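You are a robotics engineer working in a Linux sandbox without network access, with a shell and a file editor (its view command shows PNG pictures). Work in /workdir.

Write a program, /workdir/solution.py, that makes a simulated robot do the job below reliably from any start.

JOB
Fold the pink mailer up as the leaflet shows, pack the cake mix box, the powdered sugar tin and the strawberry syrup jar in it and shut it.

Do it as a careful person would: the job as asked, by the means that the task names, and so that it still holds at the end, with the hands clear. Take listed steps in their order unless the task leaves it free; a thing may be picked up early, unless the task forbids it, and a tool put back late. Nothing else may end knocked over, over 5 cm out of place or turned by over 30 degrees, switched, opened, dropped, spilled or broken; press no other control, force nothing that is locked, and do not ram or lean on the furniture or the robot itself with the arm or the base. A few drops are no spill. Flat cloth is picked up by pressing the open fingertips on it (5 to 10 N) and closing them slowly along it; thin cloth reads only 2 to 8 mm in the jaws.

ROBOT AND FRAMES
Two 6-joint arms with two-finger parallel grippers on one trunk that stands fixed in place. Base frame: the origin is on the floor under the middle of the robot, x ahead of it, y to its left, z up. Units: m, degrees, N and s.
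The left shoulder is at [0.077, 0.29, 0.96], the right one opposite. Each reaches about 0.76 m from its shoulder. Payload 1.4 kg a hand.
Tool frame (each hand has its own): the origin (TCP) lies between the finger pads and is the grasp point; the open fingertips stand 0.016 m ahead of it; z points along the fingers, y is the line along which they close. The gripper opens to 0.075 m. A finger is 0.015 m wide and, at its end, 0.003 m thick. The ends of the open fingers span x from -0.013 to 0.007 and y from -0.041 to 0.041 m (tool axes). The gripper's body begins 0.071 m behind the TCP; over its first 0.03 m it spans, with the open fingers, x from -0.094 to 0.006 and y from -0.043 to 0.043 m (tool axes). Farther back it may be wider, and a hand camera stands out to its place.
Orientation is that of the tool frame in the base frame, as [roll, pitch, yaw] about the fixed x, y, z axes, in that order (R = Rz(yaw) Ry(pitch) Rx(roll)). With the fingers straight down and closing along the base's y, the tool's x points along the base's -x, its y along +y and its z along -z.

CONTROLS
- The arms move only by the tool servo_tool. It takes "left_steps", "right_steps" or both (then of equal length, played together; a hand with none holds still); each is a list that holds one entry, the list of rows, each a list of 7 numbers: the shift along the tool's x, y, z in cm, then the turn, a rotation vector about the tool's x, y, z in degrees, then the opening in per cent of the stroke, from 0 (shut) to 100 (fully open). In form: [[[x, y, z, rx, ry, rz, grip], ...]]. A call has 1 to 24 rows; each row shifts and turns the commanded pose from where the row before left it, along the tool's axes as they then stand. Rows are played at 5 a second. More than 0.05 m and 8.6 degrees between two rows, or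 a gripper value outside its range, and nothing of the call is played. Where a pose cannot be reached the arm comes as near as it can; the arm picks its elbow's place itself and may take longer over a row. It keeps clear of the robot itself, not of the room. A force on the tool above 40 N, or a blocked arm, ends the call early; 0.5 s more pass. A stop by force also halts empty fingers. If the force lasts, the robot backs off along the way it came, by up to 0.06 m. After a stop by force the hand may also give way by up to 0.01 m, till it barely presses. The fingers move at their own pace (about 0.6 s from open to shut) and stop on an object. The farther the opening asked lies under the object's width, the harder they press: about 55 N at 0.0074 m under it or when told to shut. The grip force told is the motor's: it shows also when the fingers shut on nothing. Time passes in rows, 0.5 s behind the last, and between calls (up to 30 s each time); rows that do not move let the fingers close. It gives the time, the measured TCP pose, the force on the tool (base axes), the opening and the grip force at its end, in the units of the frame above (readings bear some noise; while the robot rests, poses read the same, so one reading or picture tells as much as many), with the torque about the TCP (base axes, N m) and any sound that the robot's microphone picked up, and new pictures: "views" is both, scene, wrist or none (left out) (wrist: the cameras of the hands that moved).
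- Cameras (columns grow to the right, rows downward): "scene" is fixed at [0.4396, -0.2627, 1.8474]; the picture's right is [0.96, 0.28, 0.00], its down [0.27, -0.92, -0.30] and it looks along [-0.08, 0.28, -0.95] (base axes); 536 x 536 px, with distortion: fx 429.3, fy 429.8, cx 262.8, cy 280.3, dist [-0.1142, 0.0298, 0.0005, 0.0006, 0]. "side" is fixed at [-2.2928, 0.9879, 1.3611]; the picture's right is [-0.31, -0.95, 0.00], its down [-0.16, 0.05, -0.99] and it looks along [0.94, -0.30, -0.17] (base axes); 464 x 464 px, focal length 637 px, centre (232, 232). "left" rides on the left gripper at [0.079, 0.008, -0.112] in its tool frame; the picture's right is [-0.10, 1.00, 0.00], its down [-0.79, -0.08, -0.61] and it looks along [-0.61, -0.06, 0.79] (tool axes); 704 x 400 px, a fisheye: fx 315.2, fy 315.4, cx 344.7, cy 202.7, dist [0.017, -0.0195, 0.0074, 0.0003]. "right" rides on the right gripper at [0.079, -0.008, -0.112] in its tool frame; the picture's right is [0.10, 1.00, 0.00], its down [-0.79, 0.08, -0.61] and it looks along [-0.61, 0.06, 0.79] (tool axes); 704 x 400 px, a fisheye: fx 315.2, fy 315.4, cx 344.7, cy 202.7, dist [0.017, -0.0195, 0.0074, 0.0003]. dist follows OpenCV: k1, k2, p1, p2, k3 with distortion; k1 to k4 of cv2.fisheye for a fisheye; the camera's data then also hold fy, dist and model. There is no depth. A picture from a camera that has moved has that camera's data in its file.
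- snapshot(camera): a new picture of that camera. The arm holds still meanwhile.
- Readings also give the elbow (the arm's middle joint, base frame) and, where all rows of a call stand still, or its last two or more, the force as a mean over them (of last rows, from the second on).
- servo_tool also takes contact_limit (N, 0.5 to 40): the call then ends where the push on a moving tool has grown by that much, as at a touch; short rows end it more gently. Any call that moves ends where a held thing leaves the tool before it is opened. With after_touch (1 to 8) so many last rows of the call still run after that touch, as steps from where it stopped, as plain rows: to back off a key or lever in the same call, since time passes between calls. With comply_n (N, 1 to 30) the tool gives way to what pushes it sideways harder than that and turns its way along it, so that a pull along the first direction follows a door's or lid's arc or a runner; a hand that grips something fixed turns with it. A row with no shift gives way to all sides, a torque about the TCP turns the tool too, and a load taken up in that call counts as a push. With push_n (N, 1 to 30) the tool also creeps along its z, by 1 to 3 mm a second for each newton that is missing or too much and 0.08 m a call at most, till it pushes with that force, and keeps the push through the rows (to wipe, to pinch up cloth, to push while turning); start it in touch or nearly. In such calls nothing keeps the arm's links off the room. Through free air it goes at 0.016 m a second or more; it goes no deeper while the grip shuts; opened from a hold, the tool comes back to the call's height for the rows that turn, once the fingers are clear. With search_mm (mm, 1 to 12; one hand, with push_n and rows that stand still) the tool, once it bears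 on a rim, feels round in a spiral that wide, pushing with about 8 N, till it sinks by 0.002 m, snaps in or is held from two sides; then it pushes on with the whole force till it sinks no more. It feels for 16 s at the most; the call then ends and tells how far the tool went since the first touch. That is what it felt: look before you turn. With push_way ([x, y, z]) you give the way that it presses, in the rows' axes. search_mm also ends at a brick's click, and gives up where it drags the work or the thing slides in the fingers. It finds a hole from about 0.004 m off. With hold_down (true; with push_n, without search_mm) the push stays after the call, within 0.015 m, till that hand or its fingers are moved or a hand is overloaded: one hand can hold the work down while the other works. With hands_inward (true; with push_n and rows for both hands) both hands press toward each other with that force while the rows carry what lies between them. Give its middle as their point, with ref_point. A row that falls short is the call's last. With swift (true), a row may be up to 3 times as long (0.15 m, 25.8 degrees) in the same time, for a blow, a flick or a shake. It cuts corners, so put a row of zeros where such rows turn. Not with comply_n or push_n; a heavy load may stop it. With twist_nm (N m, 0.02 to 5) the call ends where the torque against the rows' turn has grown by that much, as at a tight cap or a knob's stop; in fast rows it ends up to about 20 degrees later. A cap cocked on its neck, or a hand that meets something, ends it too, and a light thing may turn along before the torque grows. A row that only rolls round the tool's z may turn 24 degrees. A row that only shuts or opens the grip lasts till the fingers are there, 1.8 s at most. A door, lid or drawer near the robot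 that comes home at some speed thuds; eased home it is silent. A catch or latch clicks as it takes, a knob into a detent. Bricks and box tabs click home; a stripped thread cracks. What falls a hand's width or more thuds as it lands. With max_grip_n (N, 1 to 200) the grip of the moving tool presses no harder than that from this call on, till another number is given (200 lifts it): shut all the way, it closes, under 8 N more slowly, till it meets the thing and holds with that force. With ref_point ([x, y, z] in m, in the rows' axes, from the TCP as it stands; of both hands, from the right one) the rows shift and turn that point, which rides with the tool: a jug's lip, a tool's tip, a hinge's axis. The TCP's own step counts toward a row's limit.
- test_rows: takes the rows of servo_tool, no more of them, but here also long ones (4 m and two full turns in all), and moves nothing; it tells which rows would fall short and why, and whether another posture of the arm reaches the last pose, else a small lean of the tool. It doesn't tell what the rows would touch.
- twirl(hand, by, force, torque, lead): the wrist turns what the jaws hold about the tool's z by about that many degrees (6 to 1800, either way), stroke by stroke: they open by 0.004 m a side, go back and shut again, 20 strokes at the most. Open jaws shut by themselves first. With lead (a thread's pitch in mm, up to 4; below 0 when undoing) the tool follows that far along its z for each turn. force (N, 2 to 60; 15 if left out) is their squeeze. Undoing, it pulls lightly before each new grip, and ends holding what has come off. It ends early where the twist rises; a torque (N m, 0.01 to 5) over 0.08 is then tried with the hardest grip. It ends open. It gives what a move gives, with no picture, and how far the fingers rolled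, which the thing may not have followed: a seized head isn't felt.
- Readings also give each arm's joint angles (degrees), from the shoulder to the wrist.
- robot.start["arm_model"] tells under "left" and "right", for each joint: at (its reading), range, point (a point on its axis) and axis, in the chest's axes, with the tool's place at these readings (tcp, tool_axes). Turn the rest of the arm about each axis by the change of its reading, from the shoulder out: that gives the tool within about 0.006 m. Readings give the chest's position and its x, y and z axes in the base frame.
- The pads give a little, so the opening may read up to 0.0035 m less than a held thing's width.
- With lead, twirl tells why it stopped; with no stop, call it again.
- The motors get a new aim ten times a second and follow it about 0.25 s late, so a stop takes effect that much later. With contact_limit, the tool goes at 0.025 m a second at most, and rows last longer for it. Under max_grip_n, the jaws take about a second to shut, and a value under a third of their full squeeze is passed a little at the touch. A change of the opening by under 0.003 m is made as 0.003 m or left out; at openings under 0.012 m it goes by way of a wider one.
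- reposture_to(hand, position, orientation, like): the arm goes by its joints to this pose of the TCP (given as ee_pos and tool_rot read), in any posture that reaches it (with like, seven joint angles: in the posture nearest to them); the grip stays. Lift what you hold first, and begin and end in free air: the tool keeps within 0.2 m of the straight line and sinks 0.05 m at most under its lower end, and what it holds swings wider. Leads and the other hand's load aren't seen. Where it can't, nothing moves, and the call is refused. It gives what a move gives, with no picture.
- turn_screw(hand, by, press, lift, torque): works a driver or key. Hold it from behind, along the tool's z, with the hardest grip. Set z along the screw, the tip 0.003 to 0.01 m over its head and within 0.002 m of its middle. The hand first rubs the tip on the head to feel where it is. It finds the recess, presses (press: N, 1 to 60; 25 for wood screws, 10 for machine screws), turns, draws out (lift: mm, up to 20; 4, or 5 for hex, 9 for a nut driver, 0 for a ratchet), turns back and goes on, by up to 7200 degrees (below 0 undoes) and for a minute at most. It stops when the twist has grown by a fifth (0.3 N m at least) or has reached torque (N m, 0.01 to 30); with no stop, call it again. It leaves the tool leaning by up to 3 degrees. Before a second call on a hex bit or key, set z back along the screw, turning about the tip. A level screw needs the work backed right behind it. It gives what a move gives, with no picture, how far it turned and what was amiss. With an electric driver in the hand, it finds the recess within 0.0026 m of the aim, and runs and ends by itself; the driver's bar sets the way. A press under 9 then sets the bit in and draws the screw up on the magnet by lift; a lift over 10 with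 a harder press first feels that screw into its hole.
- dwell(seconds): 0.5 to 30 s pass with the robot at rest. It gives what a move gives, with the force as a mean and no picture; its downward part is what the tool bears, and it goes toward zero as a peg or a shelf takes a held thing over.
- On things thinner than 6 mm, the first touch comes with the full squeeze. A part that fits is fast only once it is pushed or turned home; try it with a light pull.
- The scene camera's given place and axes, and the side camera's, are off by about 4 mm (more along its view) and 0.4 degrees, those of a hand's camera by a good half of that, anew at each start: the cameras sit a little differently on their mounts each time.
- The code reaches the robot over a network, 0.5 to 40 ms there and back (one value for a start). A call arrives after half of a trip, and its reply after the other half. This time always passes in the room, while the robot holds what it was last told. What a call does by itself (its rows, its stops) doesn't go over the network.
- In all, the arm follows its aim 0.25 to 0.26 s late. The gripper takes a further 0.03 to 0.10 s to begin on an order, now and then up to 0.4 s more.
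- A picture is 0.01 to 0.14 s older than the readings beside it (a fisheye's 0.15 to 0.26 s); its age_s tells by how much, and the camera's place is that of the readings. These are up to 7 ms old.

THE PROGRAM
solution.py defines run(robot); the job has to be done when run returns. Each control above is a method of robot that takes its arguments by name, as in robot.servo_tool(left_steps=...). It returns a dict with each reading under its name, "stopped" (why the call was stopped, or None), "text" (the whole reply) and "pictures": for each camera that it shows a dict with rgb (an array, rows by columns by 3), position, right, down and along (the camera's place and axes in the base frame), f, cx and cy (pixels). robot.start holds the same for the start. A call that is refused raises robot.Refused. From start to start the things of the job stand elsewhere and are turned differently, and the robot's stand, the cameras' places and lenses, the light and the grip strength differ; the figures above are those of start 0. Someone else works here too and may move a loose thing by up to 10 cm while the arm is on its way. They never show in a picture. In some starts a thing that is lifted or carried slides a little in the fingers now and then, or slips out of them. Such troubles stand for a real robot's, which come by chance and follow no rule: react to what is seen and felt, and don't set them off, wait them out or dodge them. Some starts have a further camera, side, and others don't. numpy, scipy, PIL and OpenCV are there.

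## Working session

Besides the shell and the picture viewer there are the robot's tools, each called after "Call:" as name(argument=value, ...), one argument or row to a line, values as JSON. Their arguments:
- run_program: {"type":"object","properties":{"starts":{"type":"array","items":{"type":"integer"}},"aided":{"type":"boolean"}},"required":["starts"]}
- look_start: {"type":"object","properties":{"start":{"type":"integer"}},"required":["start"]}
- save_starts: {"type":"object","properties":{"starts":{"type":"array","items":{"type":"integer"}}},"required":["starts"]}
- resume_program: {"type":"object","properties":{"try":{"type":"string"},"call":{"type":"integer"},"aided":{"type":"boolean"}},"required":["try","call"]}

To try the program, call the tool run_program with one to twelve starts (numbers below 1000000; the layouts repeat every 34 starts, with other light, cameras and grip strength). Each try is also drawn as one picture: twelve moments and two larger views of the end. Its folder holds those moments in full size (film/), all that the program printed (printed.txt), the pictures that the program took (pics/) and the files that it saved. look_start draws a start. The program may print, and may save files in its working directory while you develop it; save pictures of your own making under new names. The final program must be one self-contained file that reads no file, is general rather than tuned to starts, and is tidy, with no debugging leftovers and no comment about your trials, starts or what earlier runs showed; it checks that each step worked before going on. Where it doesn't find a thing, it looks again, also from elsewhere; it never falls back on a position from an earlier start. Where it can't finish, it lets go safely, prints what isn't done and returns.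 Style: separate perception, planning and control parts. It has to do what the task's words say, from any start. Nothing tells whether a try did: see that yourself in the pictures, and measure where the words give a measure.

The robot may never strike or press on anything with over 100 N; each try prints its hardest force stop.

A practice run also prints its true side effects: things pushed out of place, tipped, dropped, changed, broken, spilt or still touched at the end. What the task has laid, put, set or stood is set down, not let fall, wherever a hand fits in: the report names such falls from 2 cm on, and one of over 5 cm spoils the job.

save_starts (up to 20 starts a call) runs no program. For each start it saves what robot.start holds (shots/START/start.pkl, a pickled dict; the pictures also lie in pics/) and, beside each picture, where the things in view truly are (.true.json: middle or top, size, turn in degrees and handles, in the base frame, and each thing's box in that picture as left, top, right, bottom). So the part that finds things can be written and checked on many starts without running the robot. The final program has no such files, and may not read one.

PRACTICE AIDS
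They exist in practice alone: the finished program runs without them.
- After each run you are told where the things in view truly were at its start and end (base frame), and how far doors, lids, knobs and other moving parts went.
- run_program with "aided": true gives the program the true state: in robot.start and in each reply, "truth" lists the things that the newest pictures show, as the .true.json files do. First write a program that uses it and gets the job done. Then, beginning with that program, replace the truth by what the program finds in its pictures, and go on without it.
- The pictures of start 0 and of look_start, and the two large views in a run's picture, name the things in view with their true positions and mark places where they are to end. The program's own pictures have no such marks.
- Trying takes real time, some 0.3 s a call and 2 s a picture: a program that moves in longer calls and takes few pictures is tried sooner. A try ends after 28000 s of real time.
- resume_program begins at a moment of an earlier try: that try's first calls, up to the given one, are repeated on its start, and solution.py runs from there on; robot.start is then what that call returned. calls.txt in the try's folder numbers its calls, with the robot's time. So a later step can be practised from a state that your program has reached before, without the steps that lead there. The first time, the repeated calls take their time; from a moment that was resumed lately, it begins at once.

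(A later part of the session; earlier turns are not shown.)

Call:
run_program(
  starts=[111,125,126,102,117,132,114,119,130,127],
  aided=true,
)

```text
start 111: the program ran to its end; ended at 744 s after 718 calls; force stops 0; side effects: kit board was pushed out of place; picture: runs/084_start111/film.png
truly, at the start (base frame, m): pink mailer middle [0.295, 0.187, 0.741], turned -71.0 degrees; cake mix box middle [0.608, -0.085, 0.766], turned 146.0 degrees; pink mailer inside top [0.299, 0.188, 0.743], turned -71.0 degrees; powdered sugar tin middle [0.674, -0.022, 0.766], turned 131.0 degrees; strawberry syrup jar middle [0.7, 0.062, 0.773], turned 143.0 degrees; pink mailer front wall middle [0.198, 0.153, 0.741], turned to 0.0 degrees (shut 90.0, open 0.0); pink mailer back wall middle [0.392, 0.22, 0.741], turned to -0.0 degrees (shut 90.0, open 0.0); pink mailer left outer wall middle [0.248, 0.324, 0.741], turned to 0.0 degrees (shut 90.0, open 0.0); pink mailer right outer wall middle [0.342, 0.05, 0.741], turned to 0.0 degrees (shut 90.0, open 0.0); pink mailer left front ear middle [0.155, 0.281, 0.741], turned to -0.0 degrees (shut 90.0, open 0.0); pink mailer right front ear middle [0.243, 0.026, 0.741], turned to -0.0 degrees (shut 90.0, open 0.0); pink mailer left back ear middle [0.347, 0.347, 0.741], turned to 0.0 degrees (shut 90.0, open 0.0); pink mailer right back ear middle [0.435, 0.092, 0.741], turned to 0.0 degrees (shut 90.0, open 0.0); pink mailer left wall top middle [0.235, 0.361, 0.741], turned to 0.0 degrees (shut 90.0, open 0.0); pink mailer right wall top middle [0.355, 0.012, 0.741], turned to 0.0 degrees (shut 90.0, open 0.0); pink mailer lid middle [0.488, 0.253, 0.741], turned to 0.0 degrees (shut 90.0, open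 0.0)
truly, at the end (base frame, m): pink mailer middle [0.379, 0.193, 0.742], turned -92.0 degrees; cake mix box middle [0.662, -0.076, 0.766], turned 143.0 degrees; pink mailer inside top [0.383, 0.193, 0.743], turned -92.0 degrees; powdered sugar tin middle [0.731, -0.017, 0.766], turned 128.0 degrees; strawberry syrup jar middle [0.762, 0.066, 0.773], turned 140.0 degrees; pink mailer left front ear middle [0.346, 0.298, 0.777], turned to 91.5 degrees (shut 90.0, open 0.0); pink mailer left inner wall middle [0.387, 0.415, 0.754], turned to 19.2 degrees (shut 90.0, open 0.0); pink mailer left wall top middle [0.386, 0.377, 0.742], turned to 0.1 degrees (shut 90.0, open 0.0); pink mailer left outer wall middle [0.384, 0.338, 0.742], turned to 0.3 degrees (shut 90.0, open 0.0); pink mailer front wall middle [0.312, 0.195, 0.778], turned to 89.8 degrees (shut 90.0, open 0.0); pink mailer left back ear middle [0.458, 0.304, 0.786], turned to 72.8 degrees (shut 90.0, open 0.0); pink mailer left lid wing middle [0.557, 0.311, 0.83], turned to 0.1 degrees (shut 90.0, open 0.0); pink mailer back wall middle [0.473, 0.189, 0.765], turned to 39.6 degrees (shut 90.0, open 0.0); pink mailer right front ear middle [0.338, 0.09, 0.777], turned to 91.6 degrees (shut 90.0, open 0.0); pink mailer right inner wall middle [0.374, 0.067, 0.823], turned to 80.2 degrees (shut 90.0, open 0.0); mailer leaflet middle [0.595, 0.518, 0.873], turned -39.0 degrees
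truly, parts that move: pink mailer front wall turns from 90 (shut) to 0 (open) degrees: 0 at the start, 0 to 157.3 on the way, 89.8 at the end; pink mailer back wall turns from 90 (shut) to 0 (open) degrees: -0 at the start, -0 to 92 on the way, 39.6 at the end; pink mailer left outer wall turns from 90 (shut) to 0 (open) degrees: 0 at the start, 0 to 0.7 on the way, 0.3 at the end; pink mailer right outer wall turns from 90 (shut) to 0 (open) degrees: 0 at the start, 0 to 90.9 on the way, 50.8 at the end; pink mailer left front ear turns from 90 (shut) to 0 (open) degrees: -0 at the start, -50 to 172 on the way, 91.5 at the end; pink mailer right front ear turns from 90 (shut) to 0 (open) degrees: -0 at the start, -50 to 172 on the way, 91.6 at the end; pink mailer left back ear turns from 90 (shut) to 0 (open) degrees: 0 at the start, 0 to 169.8 on the way, 72.8 at the end; pink mailer right back ear turns from 90 (shut) to 0 (open) degrees: 0 at the start, 0 to 165.4 on the way, 88.5 at the end

start 125: the program ran to its end; ended at 837 s after 954 calls; force stops 0; side effects: kit board was pushed out of place; picture: runs/084_start125/film.png
truly, at the start (base frame, m): pink mailer middle [0.419, 0.13, 0.741], turned -23.0 degrees; cake mix box middle [0.644, -0.18, 0.766], turned 62.0 degrees; pink mailer inside top [0.421, 0.133, 0.743], turned -23.0 degrees; powdered sugar tin middle [0.714, -0.239, 0.766], turned 47.0 degrees; strawberry syrup jar middle [0.8, -0.256, 0.773], turned 59.0 degrees; pink mailer left front ear middle [0.255, 0.089, 0.741], turned to -0.0 degrees (shut 90.0, open 0.0); pink mailer left outer wall middle [0.286, 0.186, 0.741], turned to 0.0 degrees (shut 90.0, open 0.0); pink mailer front wall middle [0.379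, 0.035, 0.741], turned to 0.0 degrees (shut 90.0, open 0.0); pink mailer left wall top middle [0.249, 0.202, 0.741], turned to 0.0 degrees (shut 90.0, open 0.0); pink mailer left inner wall middle [0.213, 0.217, 0.741], turned to 0.0 degrees (shut 90.0, open 0.0); pink mailer left back ear middle [0.335, 0.276, 0.741], turned to 0.0 degrees (shut 90.0, open 0.0); pink mailer back wall middle [0.46, 0.225, 0.741], turned to -0.0 degrees (shut 90.0, open 0.0); pink mailer right front ear middle [0.504, -0.017, 0.741], turned to -0.0 degrees (shut 90.0, open 0.0); pink mailer right outer wall middle [0.553, 0.073, 0.741], turned to 0.0 degrees (shut 90.0, open 0.0); pink mailer left lid wing middle [0.385, 0.367, 0.741], turned to 0.0 degrees (shut 90.0, open 0.0); pink mailer right back ear middle [0.583, 0.17, 0.741], turned to 0.0 degrees (shut 90.0, open 0.0)
truly, at the end (base frame, m): pink mailer middle [0.395, 0.116, 0.741], turned -88.0 degrees; cake mix box middle [0.401, 0.15, 0.757], turned 3.0 degrees; pink mailer inside top [0.399, 0.116, 0.743], turned -88.0 degrees; powdered sugar tin middle [0.434, 0.082, 0.757], turned 51.0 degrees; strawberry syrup jar middle [0.777, -0.273, 0.773], turned 62.0 degrees; pink mailer left lid wing middle [0.459, 0.243, 0.88], turned to 0.1 degrees (shut 90.0, open 0.0); pink mailer left wall top middle [0.391, 0.221, 0.815], turned to 87.5 degrees (shut 90.0, open 0.0); pink mailer left front ear middle [0.354, 0.219, 0.777], turned to 89.6 degrees (shut 90.0, open 0.0); pink mailer left outer wall middle [0.391, 0.224, 0.778], turned to 89.6 degrees (shut 90.0, open 0.0); pink mailer left inner wall middle [0.391, 0.217, 0.779], turned to 91.9 degrees (shut 90.0, open 0.0); pink mailer left back ear middle [0.428, 0.222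, 0.777], turned to 89.6 degrees (shut 90.0, open 0.0); pink mailer tuck flap middle [0.467, 0.119, 0.977], turned to 0.0 degrees (shut 90.0, open 0.0); pink mailer front wall middle [0.328, 0.113, 0.778], turned to 89.1 degrees (shut 90.0, open 0.0); pink mailer lid middle [0.464, 0.119, 0.879], turned to -0.4 degrees (shut 90.0, open 0.0); pink mailer back wall middle [0.462, 0.118, 0.778], turned to 89.0 degrees (shut 90.0, open 0.0)
truly, parts that move: pink mailer left front ear turns from 90 (shut) to 0 (open) degrees: -0 at the start, -54.6 to 172 on the way, 89.6 at the end; pink mailer left outer wall turns from 90 (shut) to 0 (open) degrees: 0 at the start, 0 to 90.4 on the way, 89.6 at the end; pink mailer front wall turns from 90 (shut) to 0 (open) degrees: 0 at the start, 0 to 157.7 on the way, 89.1 at the end; pink mailer left wall top turns from 90 (shut) to 0 (open) degrees: 0 at the start, -0.2 to 88.6 on the way, 87.5 at the end; pink mailer left inner wall turns from 90 (shut) to 0 (open) degrees: 0 at the start, 0 to 139.4 on the way, 91.9 at the end; pink mailer left back ear turns from 90 (shut) to 0 (open) degrees: 0 at the start, 0 to 167.2 on the way, 89.6 at the end; pink mailer back wall turns from 90 (shut) to 0 (open) degrees: -0 at the start, -0 to 92 on the way, 89 at the end; pink mailer right front ear turns from 90 (shut) to 0 (open) degrees: -0 at the start, -54.6 to 164.7 on the way, 89.6 at the end

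start 126: the program ran to its end; ended at 696 s after 753 calls; force stops 0; side effects: none; picture: runs/084_start126/film.png
truly, at the start (base frame, m): pink mailer middle [0.32, 0.041, 0.741], turned -39.0 degrees; cake mix box middle [0.758, -0.232, 0.766], turned -103.0 degrees; pink mailer inside top [0.322, 0.044, 0.743], turned -39.0 degrees; powdered sugar tin middle [0.676, -0.193, 0.766], turned -118.0 degrees; strawberry syrup jar middle [0.588, -0.2, 0.773], turned -106.0 degrees; pink mailer right front ear middle [0.361, -0.123, 0.741], turned to -0.0 degrees (shut 90.0, open 0.0); pink mailer front wall middle [0.255, -0.039, 0.741], turned to 0.0 degrees (shut 90.0, open 0.0); pink mailer left outer wall middle [0.207, 0.132, 0.741], turned to 0.0 degrees (shut 90.0, open 0.0); pink mailer left front ear middle [0.151, 0.047, 0.741], turned to -0.0 degrees (shut 90.0, open 0.0); pink mailer right wall top middle [0.463, -0.075, 0.741], turned to 0.0 degrees (shut 90.0, open 0.0); pink mailer right outer wall middle [0.432, -0.05, 0.741], turned to 0.0 degrees (shut 90.0, open 0.0); pink mailer back wall middle [0.385, 0.121, 0.741], turned to -0.0 degrees (shut 90.0, open 0.0); pink mailer left wall top middle [0.176, 0.157, 0.741], turned to 0.0 degrees (shut 90.0, open 0.0); pink mailer right inner wall middle [0.494, -0.1, 0.741], turned to 0.0 degrees (shut 90.0, open 0.0); pink mailer left back ear middle [0.279, 0.205, 0.741], turned to 0.0 degrees (shut 90.0, open 0.0); pink mailer left inner wall middle [0.146, 0.182, 0.741], turned to 0.0 degrees (shut 90.0, open 0.0)
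truly, at the end (base frame, m): pink mailer middle [0.381, 0.034, 0.741], turned -89.0 degrees; cake mix box middle [0.758, -0.232, 0.766], turned -103.0 degrees; pink mailer inside top [0.385, 0.034, 0.743], turned -89.0 degrees; powdered sugar tin middle [0.419, 0.003, 0.757], turned -89.0 degrees; strawberry syrup jar middle [0.355, -0.005, 0.764], turned -178.0 degrees; pink mailer left lid wing middle [0.449, 0.16, 0.88], turned to 0.1 degrees (shut 90.0, open 0.0); pink mailer left wall top middle [0.38, 0.139, 0.814], turned to 93.2 degrees (shut 90.0, open 0.0); pink mailer left front ear middle [0.343, 0.139, 0.777], turned to 89.6 degrees (shut 90.0, open 0.0); pink mailer left outer wall middle [0.38, 0.143, 0.778], turned to 89.6 degrees (shut 90.0, open 0.0); pink mailer left inner wall middle [0.38, 0.136, 0.778], turned to 86.2 degrees (shut 90.0, open 0.0); pink mailer left back ear middle [0.417, 0.14, 0.777], turned to 89.6 degrees (shut 90.0, open 0.0); pink mailer right lid wing middle [0.452, -0.09, 0.88], turned to 0.0 degrees (shut 90.0, open 0.0); pink mailer right wall top middle [0.382, -0.071, 0.815], turned to 82.4 degrees (shut 90.0, open 0.0); pink mailer right front ear middle [0.345, -0.071, 0.777], turned to 89.6 degrees (shut 90.0, open 0.0); pink mailer right outer wall middle [0.382, -0.074, 0.778], turned to 89.7 degrees (shut 90.0, open 0.0); pink mailer right inner wall middle [0.382, -0.067, 0.779], turned to 97.0 degrees (shut 90.0, open 0.0)
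truly, parts that move: pink mailer right front ear turns from 90 (shut) to 0 (open) degrees: -0 at the start, -22.2 to 172 on the way, 89.6 at the end; pink mailer front wall turns from 90 (shut) to 0 (open) degrees: 0 at the start, 0 to 147.4 on the way, 89 at the end; pink mailer left outer wall turns from 90 (shut) to 0 (open) degrees: 0 at the start, 0 to 90.4 on the way, 89.6 at the end; pink mailer left front ear turns from 90 (shut) to 0 (open) degrees: -0 at the start, -22.2 to 172 on the way, 89.6 at the end; pink mailer right wall top turns from 90 (shut) to 0 (open) degrees: 0 at the start, -0.1 to 98 on the way, 82.4 at the end; pink mailer right outer wall turns from 90 (shut) to 0 (open) degrees: 0 at the start, -0.2 to 90.4 on the way, 89.7 at the end; pink mailer back wall turns from 90 (shut) to 0 (open) degrees: -0 at the start, -0 to 92 on the way, 89 at the end; pink mailer left wall top turns from 90 (shut) to 0 (open) degrees: 0 at the start, -0.2 to 94.7 on the way, 93.2 at the end

start 102: the program ran to its end; ended at 752 s after 795 calls; force stops 0; side effects: kit board was pushed out of place; picture: runs/084_start102/film.png
truly, at the start (base frame, m): pink mailer middle [0.259, 0.184, 0.741], turned -20.0 degrees; cake mix box middle [0.602, -0.23, 0.766], turned -155.0 degrees; pink mailer inside top [0.26, 0.188, 0.743], turned -20.0 degrees; powdered sugar tin middle [0.583, -0.141, 0.766], turned -170.0 degrees; strawberry syrup jar middle [0.524, -0.075, 0.773], turned -158.0 degrees; pink mailer right back ear middle [0.421, 0.233, 0.741], turned to 0.0 degrees (shut 90.0, open 0.0); pink mailer right outer wall middle [0.395, 0.134, 0.741], turned to 0.0 degrees (shut 90.0, open 0.0); pink mailer back wall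 middle [0.295, 0.281, 0.741], turned to -0.0 degrees (shut 90.0, open 0.0); pink mailer right wall top middle [0.433, 0.12, 0.741], turned to 0.0 degrees (shut 90.0, open 0.0); pink mailer right lid wing middle [0.447, 0.334, 0.741], turned to 0.0 degrees (shut 90.0, open 0.0); pink mailer right inner wall middle [0.469, 0.107, 0.741], turned to 0.0 degrees (shut 90.0, open 0.0); pink mailer lid middle [0.329, 0.376, 0.741], turned to 0.0 degrees (shut 90.0, open 0.0); pink mailer right front ear middle [0.351, 0.042, 0.741], turned to -0.0 degrees (shut 90.0, open 0.0); pink mailer front wall middle [0.224, 0.088, 0.741], turned to 0.0 degrees (shut 90.0, open 0.0); small goods board middle [0.571, -0.151, 0.746], turned -158.0 degrees; pink mailer left back ear middle [0.167, 0.326, 0.741], turned to 0.0 degrees (shut 90.0, open 0.0)
truly, at the end (base frame, m): pink mailer middle [0.357, 0.074, 0.741], turned -88.0 degrees; cake mix box middle [0.609, -0.319, 0.766], turned -157.0 degrees; pink mailer inside top [0.361, 0.075, 0.743], turned -88.0 degrees; powdered sugar tin middle [0.592, -0.229, 0.766], turned -172.0 degrees; strawberry syrup jar middle [0.538, -0.162, 0.773], turned -159.0 degrees; pink mailer left wall top middle [0.352, 0.228, 0.802], turned to 33.0 degrees (shut 90.0, open 0.0); pink mailer left lid wing middle [0.423, 0.201, 0.88], turned to 0.2 degrees (shut 90.0, open 0.0); pink mailer left inner wall middle [0.353, 0.194, 0.816], turned to 78.3 degrees (shut 90.0, open 0.0); pink mailer left outer wall middle [0.353, 0.206, 0.77], turned to 51.5 degrees (shut 90.0, open 0.0); pink mailer left front ear middle [0.316, 0.18, 0.778], turned to 86.1 degrees (shut 90.0, open 0.0); pink mailer left back ear middle [0.391, 0.182, 0.778], turned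 to 86.7 degrees (shut 90.0, open 0.0); pink mailer tuck flap middle [0.43, 0.077, 0.977], turned to 0.0 degrees (shut 90.0, open 0.0); pink mailer lid middle [0.427, 0.077, 0.879], turned to -0.1 degrees (shut 90.0, open 0.0); mailer leaflet middle [0.578, 0.512, 0.873], turned -51.0 degrees; pink mailer front wall middle [0.289, 0.072, 0.778], turned to 88.3 degrees (shut 90.0, open 0.0); pink mailer back wall middle [0.424, 0.076, 0.778], turned to 88.4 degrees (shut 90.0, open 0.0)
truly, parts that move: pink mailer right back ear turns from 90 (shut) to 0 (open) degrees: 0 at the start, 0 to 167.6 on the way, 89.6 at the end; pink mailer right outer wall turns from 90 (shut) to 0 (open) degrees: 0 at the start, -0.1 to 90.4 on the way, 89.6 at the end; pink mailer back wall turns from 90 (shut) to 0 (open) degrees: -0 at the start, -1.2 to 92.1 on the way, 88.4 at the end; pink mailer right wall top turns from 90 (shut) to 0 (open) degrees: 0 at the start, -1.6 to 98.1 on the way, 92.1 at the end; pink mailer right lid wing turns from 90 (shut) to 0 (open) degrees: 0 at the start, 0 to 0.8 on the way, 0.8 at the end; pink mailer right inner wall turns from 90 (shut) to 0 (open) degrees: 0 at the start, 0 to 107.8 on the way, 87.3 at the end; pink mailer lid turns from 90 (shut) to 0 (open) degrees: 0 at the start, -0.4 to 0 on the way, -0.1 at the end; pink mailer right front ear turns from 90 (shut) to 0 (open) degrees: -0 at the start, -31 to 172 on the way, 89.6 at the end

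start 117: the program ran to its end; ended at 566 s after 488 calls; force stops 0; side effects: none; picture: runs/084_start117/film.png
truly, at the start (base frame, m): pink mailer middle [0.286, -0.096, 0.741], turned -125.0 degrees; cake mix box middle [0.467, -0.643, 0.766], turned -139.0 degrees; pink mailer inside top [0.289, -0.098, 0.743], turned -125.0 degrees; powdered sugar tin middle [0.423, -0.562, 0.766], turned -154.0 degrees; strawberry syrup jar middle [0.349, -0.515, 0.773], turned -142.0 degrees; pink mailer front wall middle [0.202, -0.037, 0.741], turned to 0.0 degrees (shut 90.0, open 0.0); pink mailer left front ear middle [0.28, 0.073, 0.741], turned to -0.0 degrees (shut 90.0, open 0.0); pink mailer left outer wall middle [0.369, 0.023, 0.741], turned to 0.0 degrees (shut 90.0, open 0.0); pink mailer left wall top middle [0.392, 0.056, 0.741], turned to 0.0 degrees (shut 90.0, open 0.0); pink mailer back wall middle [0.371, -0.155, 0.741], turned to -0.0 degrees (shut 90.0, open 0.0); pink mailer right lid wing middle [0.383, -0.315, 0.741], turned to 0.0 degrees (shut 90.0, open 0.0); pink mailer left inner wall middle [0.414, 0.088, 0.741], turned to 0.0 degrees (shut 90.0, open 0.0); pink mailer left back ear middle [0.447, -0.043, 0.741], turned to 0.0 degrees (shut 90.0, open 0.0); pink mailer right back ear middle [0.292, -0.265, 0.741], turned to 0.0 degrees (shut 90.0, open 0.0); pink mailer right front ear middle [0.126, -0.148, 0.741], turned to -0.0 degrees (shut 90.0, open 0.0); pink mailer right outer wall middle [0.203, -0.215, 0.741], turned to 0.0 degrees (shut 90.0, open 0.0)
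truly, at the end (base frame, m): pink mailer middle [0.401, -0.192, 0.762], turned -117.0 degrees; cake mix box middle [0.467, -0.643, 0.766], turned -139.0 degrees; pink mailer inside top [0.405, -0.194, 0.763], turned -117.0 degrees; powdered sugar tin middle [0.423, -0.562, 0.766], turned -154.0 degrees; strawberry syrup jar middle [0.349, -0.515, 0.773], turned -142.0 degrees; pink mailer right inner wall middle [0.305, -0.393, 0.774], turned to 18.3 degrees (shut 90.0, open 0.0); pink mailer right front ear middle [0.331, -0.274, 0.811], turned to 91.7 degrees (shut 90.0, open 0.0); pink mailer right wall top middle [0.319, -0.358, 0.763], turned to -0.5 degrees (shut 90.0, open 0.0); pink mailer right outer wall middle [0.336, -0.322, 0.763], turned to 0.8 degrees (shut 90.0, open 0.0); pink mailer right back ear middle [0.435, -0.34, 0.772], turned to 65.8 degrees (shut 90.0, open 0.0); pink mailer front wall middle [0.352, -0.168, 0.818], turned to 85.1 degrees (shut 90.0, open 0.0); small goods board middle [0.414, -0.576, 0.746], turned -142.0 degrees; dish towel middle [0.531, 0.448, 0.769], its own corners [[0.631, 0.372, 0.741], [0.493, 0.446, 0.741], [0.379, 0.434, 0.747], [0.63, 0.44, 0.786]], 16% lying open; pink mailer right lid wing middle [0.526, -0.394, 0.75], turned to 0.0 degrees (shut 90.0, open 0.0); pink mailer back wall middle [0.49, -0.237, 0.744], turned to 21.8 degrees (shut 90.0, open 0.0); pink mailer left front ear middle [0.424, -0.089, 0.811], turned to 94.1 degrees (shut 90.0, open 0.0)
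truly, parts that move: pink mailer front wall turns from 90 (shut) to 0 (open) degrees: 0 at the start, 0 to 155.2 on the way, 85.1 at the end; pink mailer left front ear turns from 90 (shut) to 0 (open) degrees: -0 at the start, -54.5 to 172 on the way, 94.1 at the end; pink mailer left outer wall turns from 90 (shut) to 0 (open) degrees: 0 at the start, 0 to 0.2 on the way, 0.2 at the end; pink mailer left wall top turns from 90 (shut) to 0 (open) degrees: 0 at the start, -0.5 to 0.2 on the way, -0.5 at the end; pink mailer back wall turns from 90 (shut) to 0 (open) degrees: -0 at the start, -0.1 to 58.1 on the way, 21.8 at the end; pink mailer right lid wing turns from 90 (shut) to 0 (open) degrees: 0 at the start, 0 to 0 on the way, 0 at the end; pink mailer left inner wall turns from 90 (shut) to 0 (open) degrees: 0 at the start, 0 to 46.2 on the way, 17 at the end; pink mailer left back ear turns from 90 (shut) to 0 (open) degrees: 0 at the start, 0 to 171.2 on the way, 91.5 at the end

start 132: the program ran to its end; ended at 845 s after 867 calls; force stops 0; side effects: none; picture: runs/084_start132/film.png
truly, at the start (base frame, m): pink mailer middle [0.355, 0.043, 0.741], turned -58.0 degrees; cake mix box middle [0.681, -0.319, 0.766], turned -163.0 degrees; pink mailer inside top [0.358, 0.045, 0.743], turned -58.0 degrees; powdered sugar tin middle [0.673, -0.228, 0.766], turned -178.0 degrees; strawberry syrup jar middle [0.623, -0.155, 0.773], turned -166.0 degrees; pink mailer left front ear middle [0.197, 0.104, 0.741], turned to -0.0 degrees (shut 90.0, open 0.0); pink mailer front wall middle [0.268, -0.011, 0.741], turned to 0.0 degrees (shut 90.0, open 0.0); pink mailer left outer wall middle [0.279, 0.166, 0.741], turned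 to 0.0 degrees (shut 90.0, open 0.0); pink mailer left wall top middle [0.257, 0.2, 0.741], turned to 0.0 degrees (shut 90.0, open 0.0); pink mailer right front ear middle [0.34, -0.126, 0.741], turned to -0.0 degrees (shut 90.0, open 0.0); pink mailer left inner wall middle [0.237, 0.233, 0.741], turned to 0.0 degrees (shut 90.0, open 0.0); pink mailer left back ear middle [0.37, 0.211, 0.741], turned to 0.0 degrees (shut 90.0, open 0.0); pink mailer back wall middle [0.443, 0.097, 0.741], turned to -0.0 degrees (shut 90.0, open 0.0); pink mailer right inner wall middle [0.473, -0.148, 0.741], turned to 0.0 degrees (shut 90.0, open 0.0); pink mailer right wall top middle [0.453, -0.114, 0.741], turned to 0.0 degrees (shut 90.0, open 0.0); pink mailer right outer wall middle [0.432, -0.08, 0.741], turned to 0.0 degrees (shut 90.0, open 0.0)
truly, at the end (base frame, m): pink mailer middle [0.372, 0.065, 0.741], turned -89.0 degrees; cake mix box middle [0.381, 0.098, 0.757], turned -179.0 degrees; pink mailer inside top [0.376, 0.065, 0.743], turned -89.0 degrees; powdered sugar tin middle [0.407, 0.032, 0.757], turned 169.0 degrees; strawberry syrup jar middle [0.346, 0.026, 0.764], turned -178.0 degrees; pink mailer left wall top middle [0.371, 0.17, 0.815], turned to 80.2 degrees (shut 90.0, open 0.0); pink mailer left front ear middle [0.334, 0.17, 0.777], turned to 89.6 degrees (shut 90.0, open 0.0); pink mailer left outer wall middle [0.371, 0.174, 0.778], turned to 89.7 degrees (shut 90.0, open 0.0); pink mailer left inner wall middle [0.371, 0.167, 0.78], turned to 99.1 degrees (shut 90.0, open 0.0); pink mailer left lid wing middle [0.372, 0.162, 0.785], turned to 89.8 degrees (shut 90.0, open 0.0); pink mailer left back ear middle [0.407, 0.171, 0.776], turned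 to 89.6 degrees (shut 90.0, open 0.0); pink mailer lid middle [0.373, 0.065, 0.812], turned to 91.0 degrees (shut 90.0, open 0.0); pink mailer front wall middle [0.305, 0.064, 0.778], turned to 89.3 degrees (shut 90.0, open 0.0); pink mailer tuck flap middle [0.308, 0.064, 0.777], turned to 88.7 degrees (shut 90.0, open 0.0); pink mailer right wall top middle [0.373, -0.04, 0.815], turned to 78.9 degrees (shut 90.0, open 0.0); pink mailer right front ear middle [0.337, -0.04, 0.777], turned to 89.6 degrees (shut 90.0, open 0.0)
truly, parts that move: pink mailer left front ear turns from 90 (shut) to 0 (open) degrees: -0 at the start, -47.6 to 172 on the way, 89.6 at the end; pink mailer front wall turns from 90 (shut) to 0 (open) degrees: 0 at the start, 0 to 156.3 on the way, 89.3 at the end; pink mailer left outer wall turns from 90 (shut) to 0 (open) degrees: 0 at the start, 0 to 90.4 on the way, 89.7 at the end; pink mailer left wall top turns from 90 (shut) to 0 (open) degrees: 0 at the start, -0.2 to 81.4 on the way, 80.2 at the end; pink mailer right front ear turns from 90 (shut) to 0 (open) degrees: -0 at the start, -47.6 to 172 on the way, 89.6 at the end; pink mailer left inner wall turns from 90 (shut) to 0 (open) degrees: 0 at the start, 0 to 140.5 on the way, 99.1 at the end; pink mailer left back ear turns from 90 (shut) to 0 (open) degrees: 0 at the start, 0 to 169.1 on the way, 89.6 at the end; pink mailer back wall turns from 90 (shut) to 0 (open) degrees: -0 at the start, -0 to 92 on the way, 91 at the end

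start 114: the program ran to its end; ended at 1051 s after 1079 calls; force stops 0; side effects: none; picture: runs/084_start114/film.png
truly, at the start (base frame, m): pink mailer middle [0.308, 0.157, 0.741], turned -114.0 degrees; cake mix box middle [0.571, -0.21, 0.766], turned -106.0 degrees; pink mailer inside top [0.312, 0.156, 0.743], turned -114.0 degrees; powdered sugar tin middle [0.491, -0.166, 0.766], turned -121.0 degrees; strawberry syrup jar middle [0.403, -0.167, 0.773], turned -109.0 degrees; pink mailer back wall middle [0.403, 0.115, 0.741], turned to -0.0 degrees (shut 90.0, open 0.0); pink mailer right outer wall middle [0.249, 0.025, 0.741], turned to 0.0 degrees (shut 90.0, open 0.0); pink mailer front wall middle [0.214, 0.199, 0.741], turned to 0.0 degrees (shut 90.0, open 0.0); pink mailer right inner wall middle [0.217, -0.048, 0.741], turned to 0.0 degrees (shut 90.0, open 0.0); pink mailer right back ear middle [0.346, -0.008, 0.741], turned to 0.0 degrees (shut 90.0, open 0.0); pink mailer right wall top middle [0.233, -0.012, 0.741], turned to 0.0 degrees (shut 90.0, open 0.0); pink mailer right front ear middle [0.161, 0.075, 0.741], turned to -0.0 degrees (shut 90.0, open 0.0); pink mailer right lid wing middle [0.445, -0.04, 0.741], turned to 0.0 degrees (shut 90.0, open 0.0); pink mailer left outer wall middle [0.367, 0.29, 0.741], turned to 0.0 degrees (shut 90.0, open 0.0); pink mailer left back ear middle [0.456, 0.239, 0.741], turned to 0.0 degrees (shut 90.0, open 0.0); small goods board middle [0.491, -0.182, 0.746], turned -109.0 degrees
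truly, at the end (base frame, m): pink mailer middle [0.386, 0.108, 0.741], turned -87.0 degrees; cake mix box middle [0.571, -0.21, 0.766], turned -106.0 degrees; pink mailer inside top [0.39, 0.108, 0.743], turned -87.0 degrees; powdered sugar tin middle [0.491, -0.166, 0.766], turned -121.0 degrees; strawberry syrup jar middle [0.403, -0.167, 0.773], turned -109.0 degrees; pink mailer left lid wing middle [0.447, 0.235, 0.88], turned to -0.0 degrees (shut 90.0, open 0.0); pink mailer left wall top middle [0.38, 0.213, 0.814], turned to 92.3 degrees (shut 90.0, open 0.0); pink mailer left front ear middle [0.344, 0.211, 0.777], turned to 89.6 degrees (shut 90.0, open 0.0); pink mailer left outer wall middle [0.38, 0.216, 0.778], turned to 89.6 degrees (shut 90.0, open 0.0); pink mailer left inner wall middle [0.381, 0.209, 0.778], turned to 87.1 degrees (shut 90.0, open 0.0); pink mailer left back ear middle [0.417, 0.214, 0.777], turned to 89.6 degrees (shut 90.0, open 0.0); pink mailer tuck flap middle [0.454, 0.111, 0.977], turned to 0.0 degrees (shut 90.0, open 0.0); pink mailer lid middle [0.453, 0.111, 0.879], turned to 0.0 degrees (shut 90.0, open 0.0); pink mailer front wall middle [0.319, 0.104, 0.778], turned to 89.4 degrees (shut 90.0, open 0.0); small goods board middle [0.491, -0.182, 0.746], turned -109.0 degrees; pink mailer back wall middle [0.452, 0.111, 0.778], turned to 89.4 degrees (shut 90.0, open 0.0)
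truly, parts that move: pink mailer back wall turns from 90 (shut) to 0 (open) degrees: -0 at the start, -0.1 to 92 on the way, 89.4 at the end; pink mailer right outer wall turns from 90 (shut) to 0 (open) degrees: 0 at the start, 0 to 90.4 on the way, 89.7 at the end; pink mailer front wall turns from 90 (shut) to 0 (open) degrees: 0 at the start, 0 to 152.8 on the way, 89.4 at the end; pink mailer right inner wall turns from 90 (shut) to 0 (open) degrees: 0 at the start, 0 to 110.7 on the way, 98.8 at the end; pink mailer right back ear turns from 90 (shut) to 0 (open) degrees: 0 at the start, -0.1 to 172 on the way, 89.6 at the end; pink mailer right wall top turns from 90 (shut) to 0 (open) degrees: 0 at the start, -0.4 to 93.1 on the way, 80.5 at the end; pink mailer right front ear turns from 90 (shut) to 0 (open) degrees: -0 at the start, -44.9 to 172 on the way, 89.6 at the end; pink mailer right lid wing turns from 90 (shut) to 0 (open) degrees: 0 at the start, 0 to 0.2 on the way, 0.2 at the end

start 119: the program ran to its end; ended at 1138 s after 1183 calls; force stops 0; side effects: none; picture: runs/084_start119/film.png
truly, at the start (base frame, m): pink mailer middle [0.308, 0.098, 0.741], turned -67.0 degrees; cake mix box middle [0.693, -0.195, 0.766], turned 166.0 degrees; pink mailer inside top [0.312, 0.1, 0.743], turned -67.0 degrees; powdered sugar tin middle [0.733, -0.113, 0.766], turned 151.0 degrees; strawberry syrup jar middle [0.729, -0.025, 0.773], turned 163.0 degrees; pink mailer right front ear middle [0.266, -0.065, 0.741], turned to -0.0 degrees (shut 90.0, open 0.0); pink mailer right wall top middle [0.379, -0.072, 0.741], turned to 0.0 degrees (shut 90.0, open 0.0); pink mailer right inner wall middle [0.394, -0.108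, 0.741], turned to 0.0 degrees (shut 90.0, open 0.0); pink mailer back wall middle [0.403, 0.138, 0.741], turned to -0.0 degrees (shut 90.0, open 0.0); pink mailer right outer wall middle [0.364, -0.035, 0.741], turned to 0.0 degrees (shut 90.0, open 0.0); pink mailer front wall middle [0.213, 0.059, 0.741], turned to 0.0 degrees (shut 90.0, open 0.0); pink mailer left outer wall middle [0.252, 0.232, 0.741], turned to 0.0 degrees (shut 90.0, open 0.0); pink mailer right back ear middle [0.454, 0.013, 0.741], turned to 0.0 degrees (shut 90.0, open 0.0); pink mailer left back ear middle [0.35, 0.262, 0.741], turned to 0.0 degrees (shut 90.0, open 0.0); pink mailer left front ear middle [0.162, 0.184, 0.741], turned to -0.0 degrees (shut 90.0, open 0.0); pink mailer left wall top middle [0.237, 0.269, 0.741], turned to 0.0 degrees (shut 90.0, open 0.0)
truly, at the end (base frame, m): pink mailer middle [0.388, 0.054, 0.741], turned -93.0 degrees; cake mix box middle [0.398, 0.089, 0.757], turned 178.0 degrees; pink mailer inside top [0.392, 0.054, 0.743], turned -93.0 degrees; powdered sugar tin middle [0.423, 0.023, 0.757], turned 121.0 degrees; strawberry syrup jar middle [0.362, 0.017, 0.764], turned 75.0 degrees; pink mailer left wall top middle [0.394, 0.159, 0.814], turned to 93.4 degrees (shut 90.0, open 0.0); pink mailer left front ear middle [0.357, 0.161, 0.777], turned to 89.6 degrees (shut 90.0, open 0.0); pink mailer left outer wall middle [0.394, 0.162, 0.778], turned to 89.6 degrees (shut 90.0, open 0.0); pink mailer left lid wing middle [0.394, 0.151, 0.785], turned to 90.2 degrees (shut 90.0, open 0.0); pink mailer left inner wall middle [0.393, 0.155, 0.778], turned to 86.0 degrees (shut 90.0, open 0.0); pink mailer left back ear middle [0.429, 0.157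, 0.776], turned to 89.6 degrees (shut 90.0, open 0.0); pink mailer front wall middle [0.321, 0.057, 0.778], turned to 89.3 degrees (shut 90.0, open 0.0); pink mailer tuck flap middle [0.324, 0.057, 0.777], turned to 88.7 degrees (shut 90.0, open 0.0); pink mailer lid middle [0.389, 0.054, 0.812], turned to 91.0 degrees (shut 90.0, open 0.0); pink mailer right wall top middle [0.383, -0.051, 0.815], turned to 87.8 degrees (shut 90.0, open 0.0); pink mailer right front ear middle [0.346, -0.049, 0.777], turned to 89.6 degrees (shut 90.0, open 0.0)
truly, parts that move: pink mailer right front ear turns from 90 (shut) to 0 (open) degrees: -0 at the start, -38.7 to 172 on the way, 89.6 at the end; pink mailer right wall top turns from 90 (shut) to 0 (open) degrees: 0 at the start, -0.2 to 98.2 on the way, 87.8 at the end; pink mailer right inner wall turns from 90 (shut) to 0 (open) degrees: 0 at the start, 0 to 110.1 on the way, 91.6 at the end; pink mailer back wall turns from 90 (shut) to 0 (open) degrees: -0 at the start, -0 to 92 on the way, 91 at the end; pink mailer right outer wall turns from 90 (shut) to 0 (open) degrees: 0 at the start, 0 to 90.5 on the way, 89.6 at the end; pink mailer front wall turns from 90 (shut) to 0 (open) degrees: 0 at the start, 0 to 153.3 on the way, 89.3 at the end; pink mailer left outer wall turns from 90 (shut) to 0 (open) degrees: 0 at the start, 0 to 90.3 on the way, 89.6 at the end; pink mailer right back ear turns from 90 (shut) to 0 (open) degrees: 0 at the start, 0 to 168.4 on the way, 89.6 at the end

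start 130: the program ran to its end; ended at 1004 s after 1091 calls; force stops 0; side effects: kit board was pushed out of place; picture: runs/084_start130/film.png
truly, at the start (base frame, m): pink mailer middle [0.364, 0.195, 0.741], turned -72.0 degrees; cake mix box middle [0.721, -0.126, 0.766], turned -109.0 degrees; pink mailer inside top [0.367, 0.196, 0.743], turned -72.0 degrees; powdered sugar tin middle [0.643, -0.078, 0.766], turned -124.0 degrees; strawberry syrup jar middle [0.555, -0.075, 0.773], turned -112.0 degrees; pink mailer front wall middle [0.266, 0.164, 0.741], turned to 0.0 degrees (shut 90.0, open 0.0); pink mailer right front ear middle [0.307, 0.035, 0.741], turned to -0.0 degrees (shut 90.0, open 0.0); pink mailer left front ear middle [0.226, 0.293, 0.741], turned to -0.0 degrees (shut 90.0, open 0.0); pink mailer right outer wall middle [0.407, 0.057, 0.741], turned to 0.0 degrees (shut 90.0, open 0.0); pink mailer left outer wall middle [0.32, 0.333, 0.741], turned to 0.0 degrees (shut 90.0, open 0.0); pink mailer back wall middle [0.462, 0.226, 0.741], turned to -0.0 degrees (shut 90.0, open 0.0); pink mailer right wall top middle [0.419, 0.018, 0.741], turned to 0.0 degrees (shut 90.0, open 0.0); pink mailer left wall top middle [0.308, 0.371, 0.741], turned to 0.0 degrees (shut 90.0, open 0.0); pink mailer right back ear middle [0.501, 0.097, 0.741], turned to 0.0 degrees (shut 90.0, open 0.0); pink mailer left back ear middle [0.42, 0.354, 0.741], turned to 0.0 degrees (shut 90.0, open 0.0); pink mailer right inner wall middle [0.431, -0.019, 0.741], turned to 0.0 degrees (shut 90.0, open 0.0)
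truly, at the end (base frame, m): pink mailer middle [0.447, 0.107, 0.741], turned -93.0 degrees; cake mix box middle [0.451, 0.142, 0.757], turned 178.0 degrees; pink mailer inside top [0.451, 0.106, 0.743], turned -93.0 degrees; powdered sugar tin middle [0.483, 0.064, 0.757], turned -136.0 degrees; strawberry syrup jar middle [0.416, 0.074, 0.764], turned -115.0 degrees; pink mailer left wall top middle [0.454, 0.212, 0.815], turned to 78.1 degrees (shut 90.0, open 0.0); pink mailer left lid wing middle [0.495, 0.201, 0.881], turned to 89.5 degrees (shut 90.0, open 0.0); pink mailer left front ear middle [0.417, 0.214, 0.777], turned to 89.6 degrees (shut 90.0, open 0.0); pink mailer left outer wall middle [0.454, 0.215, 0.778], turned to 89.7 degrees (shut 90.0, open 0.0); pink mailer left inner wall middle [0.453, 0.208, 0.78], turned to 101.2 degrees (shut 90.0, open 0.0); pink mailer left back ear middle [0.49, 0.209, 0.777], turned to 89.6 degrees (shut 90.0, open 0.0); pink mailer front wall middle [0.38, 0.111, 0.778], turned to 89.0 degrees (shut 90.0, open 0.0); pink mailer tuck flap middle [0.52, 0.102, 0.977], turned to -0.0 degrees (shut 90.0, open 0.0); pink mailer lid middle [0.517, 0.102, 0.879], turned to -1.3 degrees (shut 90.0, open 0.0); pink mailer back wall middle [0.514, 0.103, 0.778], turned to 89.3 degrees (shut 90.0, open 0.0)
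truly, parts that move: pink mailer front wall turns from 90 (shut) to 0 (open) degrees: 0 at the start, 0 to 150.5 on the way, 89 at the end; pink mailer right front ear turns from 90 (shut) to 0 (open) degrees: -0 at the start, -30 to 172 on the way, 89.6 at the end; pink mailer left front ear turns from 90 (shut) to 0 (open) degrees: -0 at the start, -30 to 164.5 on the way, 89.6 at the end; pink mailer right outer wall turns from 90 (shut) to 0 (open) degrees: 0 at the start, 0 to 90.4 on the way, 89.6 at the end; pink mailer left outer wall turns from 90 (shut) to 0 (open) degrees: 0 at the start, 0 to 90.4 on the way, 89.7 at the end; pink mailer back wall turns from 90 (shut) to 0 (open) degrees: -0 at the start, -0.1 to 92 on the way, 89.3 at the end; pink mailer right wall top turns from 90 (shut) to 0 (open) degrees: 0 at the start, -0.4 to 94.1 on the way, 84.8 at the end; pink mailer left wall top turns from 90 (shut) to 0 (open) degrees: 0 at the start, -28.8 to 98.2 on the way, 78.1 at the end

start 127: the program ran to its end; ended at 1454 s after 1455 calls; force stops 1, the hardest at 40 N; side effects: kit board was pushed out of place; picture: runs/084_start127/film.png
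truly, at the start (base frame, m): pink mailer middle [0.276, 0.188, 0.741], turned -11.0 degrees; cake mix box middle [0.64, -0.011, 0.766], turned -29.0 degrees; pink mailer inside top [0.277, 0.192, 0.743], turned -11.0 degrees; powdered sugar tin middle [0.579, -0.079, 0.766], turned -44.0 degrees; strawberry syrup jar middle [0.56, -0.165, 0.773], turned -32.0 degrees; pink mailer right outer wall middle [0.419, 0.16, 0.741], turned to 0.0 degrees (shut 90.0, open 0.0); pink mailer back wall middle [0.296, 0.289, 0.741], turned to -0.0 degrees (shut 90.0, open 0.0); pink mailer right back ear middle [0.428, 0.262, 0.741], turned to 0.0 degrees (shut 90.0, open 0.0); pink mailer right wall top middle [0.458, 0.153, 0.741], turned to 0.0 degrees (shut 90.0, open 0.0); pink mailer front wall middle [0.257, 0.087, 0.741], turned to 0.0 degrees (shut 90.0, open 0.0); pink mailer right front ear middle [0.389, 0.062, 0.741], turned to -0.0 degrees (shut 90.0, open 0.0); pink mailer right inner wall middle [0.496, 0.145, 0.741], turned to 0.0 degrees (shut 90.0, open 0.0); pink mailer right lid wing middle [0.438, 0.366, 0.741], turned to 0.0 degrees (shut 90.0, open 0.0); pink mailer lid middle [0.315, 0.389, 0.741], turned to 0.0 degrees (shut 90.0, open 0.0); pink mailer left outer wall middle [0.134, 0.216, 0.741], turned to 0.0 degrees (shut 90.0, open 0.0); pink mailer left back ear middle [0.163, 0.314, 0.741], turned to 0.0 degrees (shut 90.0, open 0.0)
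truly, at the end (base frame, m): pink mailer middle [0.436, 0.092, 0.741], turned -90.0 degrees; cake mix box middle [0.435, 0.134, 0.757], turned -1.0 degrees; pink mailer inside top [0.44, 0.092, 0.743], turned -90.0 degrees; powdered sugar tin middle [0.471, 0.06, 0.757], turned -61.0 degrees; strawberry syrup jar middle [0.406, 0.055, 0.764], turned 8.0 degrees; pink mailer left lid wing middle [0.467, 0.194, 0.876], turned to 80.2 degrees (shut 90.0, open 0.0); pink mailer left wall top middle [0.436, 0.197, 0.814], turned to 93.1 degrees (shut 90.0, open 0.0); pink mailer left front ear middle [0.399, 0.197, 0.777], turned to 89.6 degrees (shut 90.0, open 0.0); pink mailer left outer wall middle [0.436, 0.2, 0.778], turned to 89.6 degrees (shut 90.0, open 0.0); pink mailer left inner wall middle [0.436, 0.193, 0.778], turned to 86.3 degrees (shut 90.0, open 0.0); pink mailer left back ear middle [0.473, 0.197, 0.777], turned to 89.6 degrees (shut 90.0, open 0.0); pink mailer tuck flap middle [0.454, 0.092, 0.933], turned to 99.7 degrees (shut 90.0, open 0.0); pink mailer front wall middle [0.369, 0.091, 0.778], turned to 89.1 degrees (shut 90.0, open 0.0); mailer leaflet middle [0.595, 0.546, 0.873], turned -50.0 degrees; pink mailer lid middle [0.495, 0.092, 0.879], turned to 8.5 degrees (shut 90.0, open 0.0)
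truly, parts that move: pink mailer right outer wall turns from 90 (shut) to 0 (open) degrees: 0 at the start, 0 to 90.4 on the way, 89.8 at the end; pink mailer back wall turns from 90 (shut) to 0 (open) degrees: -0 at the start, -0.1 to 92 on the way, 89.5 at the end; pink mailer right back ear turns from 90 (shut) to 0 (open) degrees: 0 at the start, 0 to 167.2 on the way, 89.6 at the end; pink mailer right wall top turns from 90 (shut) to 0 (open) degrees: 0 at the start, -0.3 to 89.2 on the way, 74.6 at the end; pink mailer front wall turns from 90 (shut) to 0 (open) degrees: 0 at the start, 0 to 159.1 on the way, 89.1 at the end; pink mailer right front ear turns from 90 (shut) to 0 (open) degrees: -0 at the start, -59.9 to 172 on the way, 89.6 at the end; pink mailer right inner wall turns from 90 (shut) to 0 (open) degrees: 0 at the start, 0 to 111.1 on the way, 104.7 at the end; pink mailer right lid wing turns from 90 (shut) to 0 (open) degrees: 0 at the start, 0 to 167.9 on the way, 85.5 at the end
```

```bash
cd /workdir; tools/sum 084
```

```text
### 084_start102
0@0 1@44 2@168 3@196 4@343 5@413 6@459 7@491 8@517 9@604 10@642  -777A move broke off: the hands do not reach there
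 -780A move broke off: the hands do not reach there
 -783A move broke off: the hands do not reach there
Stopped: the tabs of a side do not click in. Not done: rolling a side in, packing the goods, folding a wing, shutting the lid, put
END t=752 M(357,74,-88.2) r.baea=90 r.ou=90 ba=88 r.ri=92 r.in=87 r.frea=90 fr=88 l.baea=87 l.ou=52 l.frea=86 l.in=78 l.ri=33
### 084_start111
0@0 1@57 2@91 3@118 4@328 5@388 6@439 7@532 8@558 9@590 A move broke off: a hand is caught on something
A move broke off: a hand is caught on something
A move broke off: a hand is caught on something
   087 FAILED 087r:63/140 ba-3 r.ou+9 r.in+29 r.wi+3 l.baea-3 l.wi-3 | M(381,195,-93) ba=92 r.baea=88 r.ou=51 r.ri=18 r.in=80
Stopped: the tabs of a side do not click in. Not done: rolling a side in, packing the goods, folding a wing, shutting the lid, put
END t=744 M(379,193,-92.2) fr=90 ba=40 r.ou=51 l.frea=92 r.frea=92 l.baea=73 r.baea=88 r.ri=18 l.in=19 r.in=80
### 084_start114
0@0 1@47 A move broke off: a pose is out of reach
2@132 3@160 4@310 !! 412.2  arm can't take that pose from this posture; short by 0.0 m and 4.0 degrees)
A move broke off: a pose could not be reached
5@479 6@529 A move broke off: a pose is out of reach
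A move broke off: a pose is out of reach
7@653 8@681 9@712 10@778 Stopped: the tabs of a side do not click in. Not done: rolling a side in, packing the goods, folding a wing, shutting the lid, put
END t=1051 M(386,108,-87.0) ba=89 r.ou=90 fr=89 r.in=99 r.baea=90 r.ri=80 r.frea=90 l.ou=90 l.baea=90 l.frea=90 l.ri=92 l.in=87
### 084_start117
0@0 1@48 2@96 3@132 4@202 5@276 6@335 7@407 8@439 A move broke off: a pose is out of reach
   066 FAILED 066l:4/282 067r:20/173 d(-41,42,-5) ba-23 r.baea+10 | M(403,-193,-116) ba=22
   068 FAILED 068l:12/236 069r:7/218 ba-23 r.baea+10 | 
   072 FAILED 072r:11/150 fr+20 ba-24 fl-3 r.baea+10 l.baea-3 | 
   075 FAILED 075r:19/153 fr+21 ba-24 fl-4 r.baea+10 r.ou-3 l.baea-3 | 
A move broke off: the jaws missed the back ear
   078 FAILED 078r:39/159 fr+22 ba-26 fl-4 r.baea+19 r.ou-4 | 
   081 FAILED 081r:37/161 fr+21 ba-22 li-4 fl-4 r.baea+19 r.ou-3 | 
A move broke off: the jaws missed the back ear
Stopped: the back wall does not stand. Not done: raising the back wall, rolling a side in, packing the goods, folding a wing, shut
END t=566 M(401,-192,-116.4) fr=85 l.frea=94 ba=22 l.in=17 l.baea=92 r.baea=66 r.frea=92 r.in=18
### 084_start119
0@0 1@49 2@75 3@104 4@214 5@268 6@338 7@412 8@437 9@467 10@514 11@599 12@711    089 FAILED 089r:0/0 | 
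13@777 A move broke off: no free route for the arms
A move broke off: the jaws missed the jar
A move broke off: the jaws missed the jar
A move broke off: the jaws missed the jar
   107 FAILED 107r:0/0 | 
14@963 15@1020 16@1049 17@1117 END t=1138 M(388,54,-92.9) r.frea=90 r.ri=88 r.in=92 ba=91 r.ou=90 fr=89 l.ou=90 r.baea=90 l.baea=90 l.frea=90 l.ri=93 l.in=86 l.w
### 084_start125
0@0 1@47 2@110 3@136 4@220 5@288 6@336 7@367 8@402 9@434 10@488 11@560 12@619 13@654 A move broke off: the jaws missed the jar
A move broke off: the jaws missed the jar
A move broke off: the jaws missed the jar
A move broke off: the jaws missed the jar
A move broke off: the jaws missed the jar
A move broke off: the jaws missed the jar
A move broke off: the jaws missed the jar
A move broke off: the jaws missed the jar
Stopped: the jar could not be packed. Not done: packing the goods, folding a wing, shutting the lid, putting the board back
END t=837 M(395,116,-87.8) l.frea=90 l.ou=90 fr=89 l.ri=88 l.in=92 l.baea=90 ba=89 r.frea=90 r.ou=90 r.baea=90 r.ri=82 r.in=97
### 084_start126
0@0 1@43 2@111 3@139 4@239 5@315 6@369 7@404 8@432 9@462 A move broke off: the side is not between the jaws
10@530 11@608 12@643 Stopped: the tin is not to be seen. Not done: packing the goods, folding a wing, shutting the lid, putting the board back
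END t=696 M(381,34,-89.5) r.frea=90 fr=89 l.ou=90 l.frea=90 r.ri=82 r.ou=90 ba=89 l.ri=93 r.in=97 l.baea=90 l.in=86 r.baea=90
### 084_start127
0@0 1@47 2@177 3@202 A move broke off: a hand is caught on something
4@358 5@434 6@481 7@540 A move broke off: no free route for the arms
A move broke off: no free route for the arms
A move broke off: no free route for the arms
8@616 9@643 !! 653.0 row 4 (right hand): F 40 N 
10@727 11@831 12@874 13@915 14@1068 15@1137 16@1205  -1335A move broke off: the hands do not reach there
 -1364A move broke off: the hands do not reach there
 -1393A move broke off: the hands do not reach the flap
 -1447A move broke off: the hands do not reach the flap
Stopped: the lid does not stay shut. Not done: shutting the lid, putting the board back
END t=1454 M(436,92,-89.7) r.ou=90 ba=90 r.baea=90 r.ri=75 fr=89 r.frea=90 r.in=105 r.wi=86 li=8 l.ou=90 l.baea=90 l.wi=80 l.frea=
### 084_start130
0@0 1@43 2@73 3@101 4@178 5@257 6@305 7@372 8@400 9@457 10@509 !! 570.4  arm can't take that pose from this posture; short by 0.0 m and 4.0 degrees)
A move broke off: a pose could not be reached
!! 592.5 row 5 (right hand): the arm was blocked
11@638 !! 654.7 row 2 (right hand): the arm was blocked (hand on something outside)
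12@697 13@729 14@816 15@868 16@906  -1025A move broke off: the hands do not reach the flap
 -1079A move broke off: the hands do not reach the flap
 -1083A move broke off: the hands do not reach the flap
Stopped: the lid does not stay shut. Not done: shutting the lid, putting the board back
END t=1004 M(447,107,-93.5) fr=89 r.frea=90 l.frea=90 r.ou=90 l.ou=90 ba=89 r.ri=85 l.ri=78 r.baea=90 l.baea=90 r.in=95 l.in=101 l
### 084_start132
0@0 1@42 2@70 3@98 4@181 5@267 6@318 7@350 A move broke off: no free route for the arms
8@416 9@447 10@493 11@576 12@616 13@649 14@685 15@740 16@771 17@840 END t=845 M(372,65,-89.3) l.frea=90 fr=89 l.ou=90 l.ri=80 r.frea=90 l.in=99 l.baea=90 ba=91 r.in=100 r.ri=79 r.ou=90 l.wi=90 li=91
```

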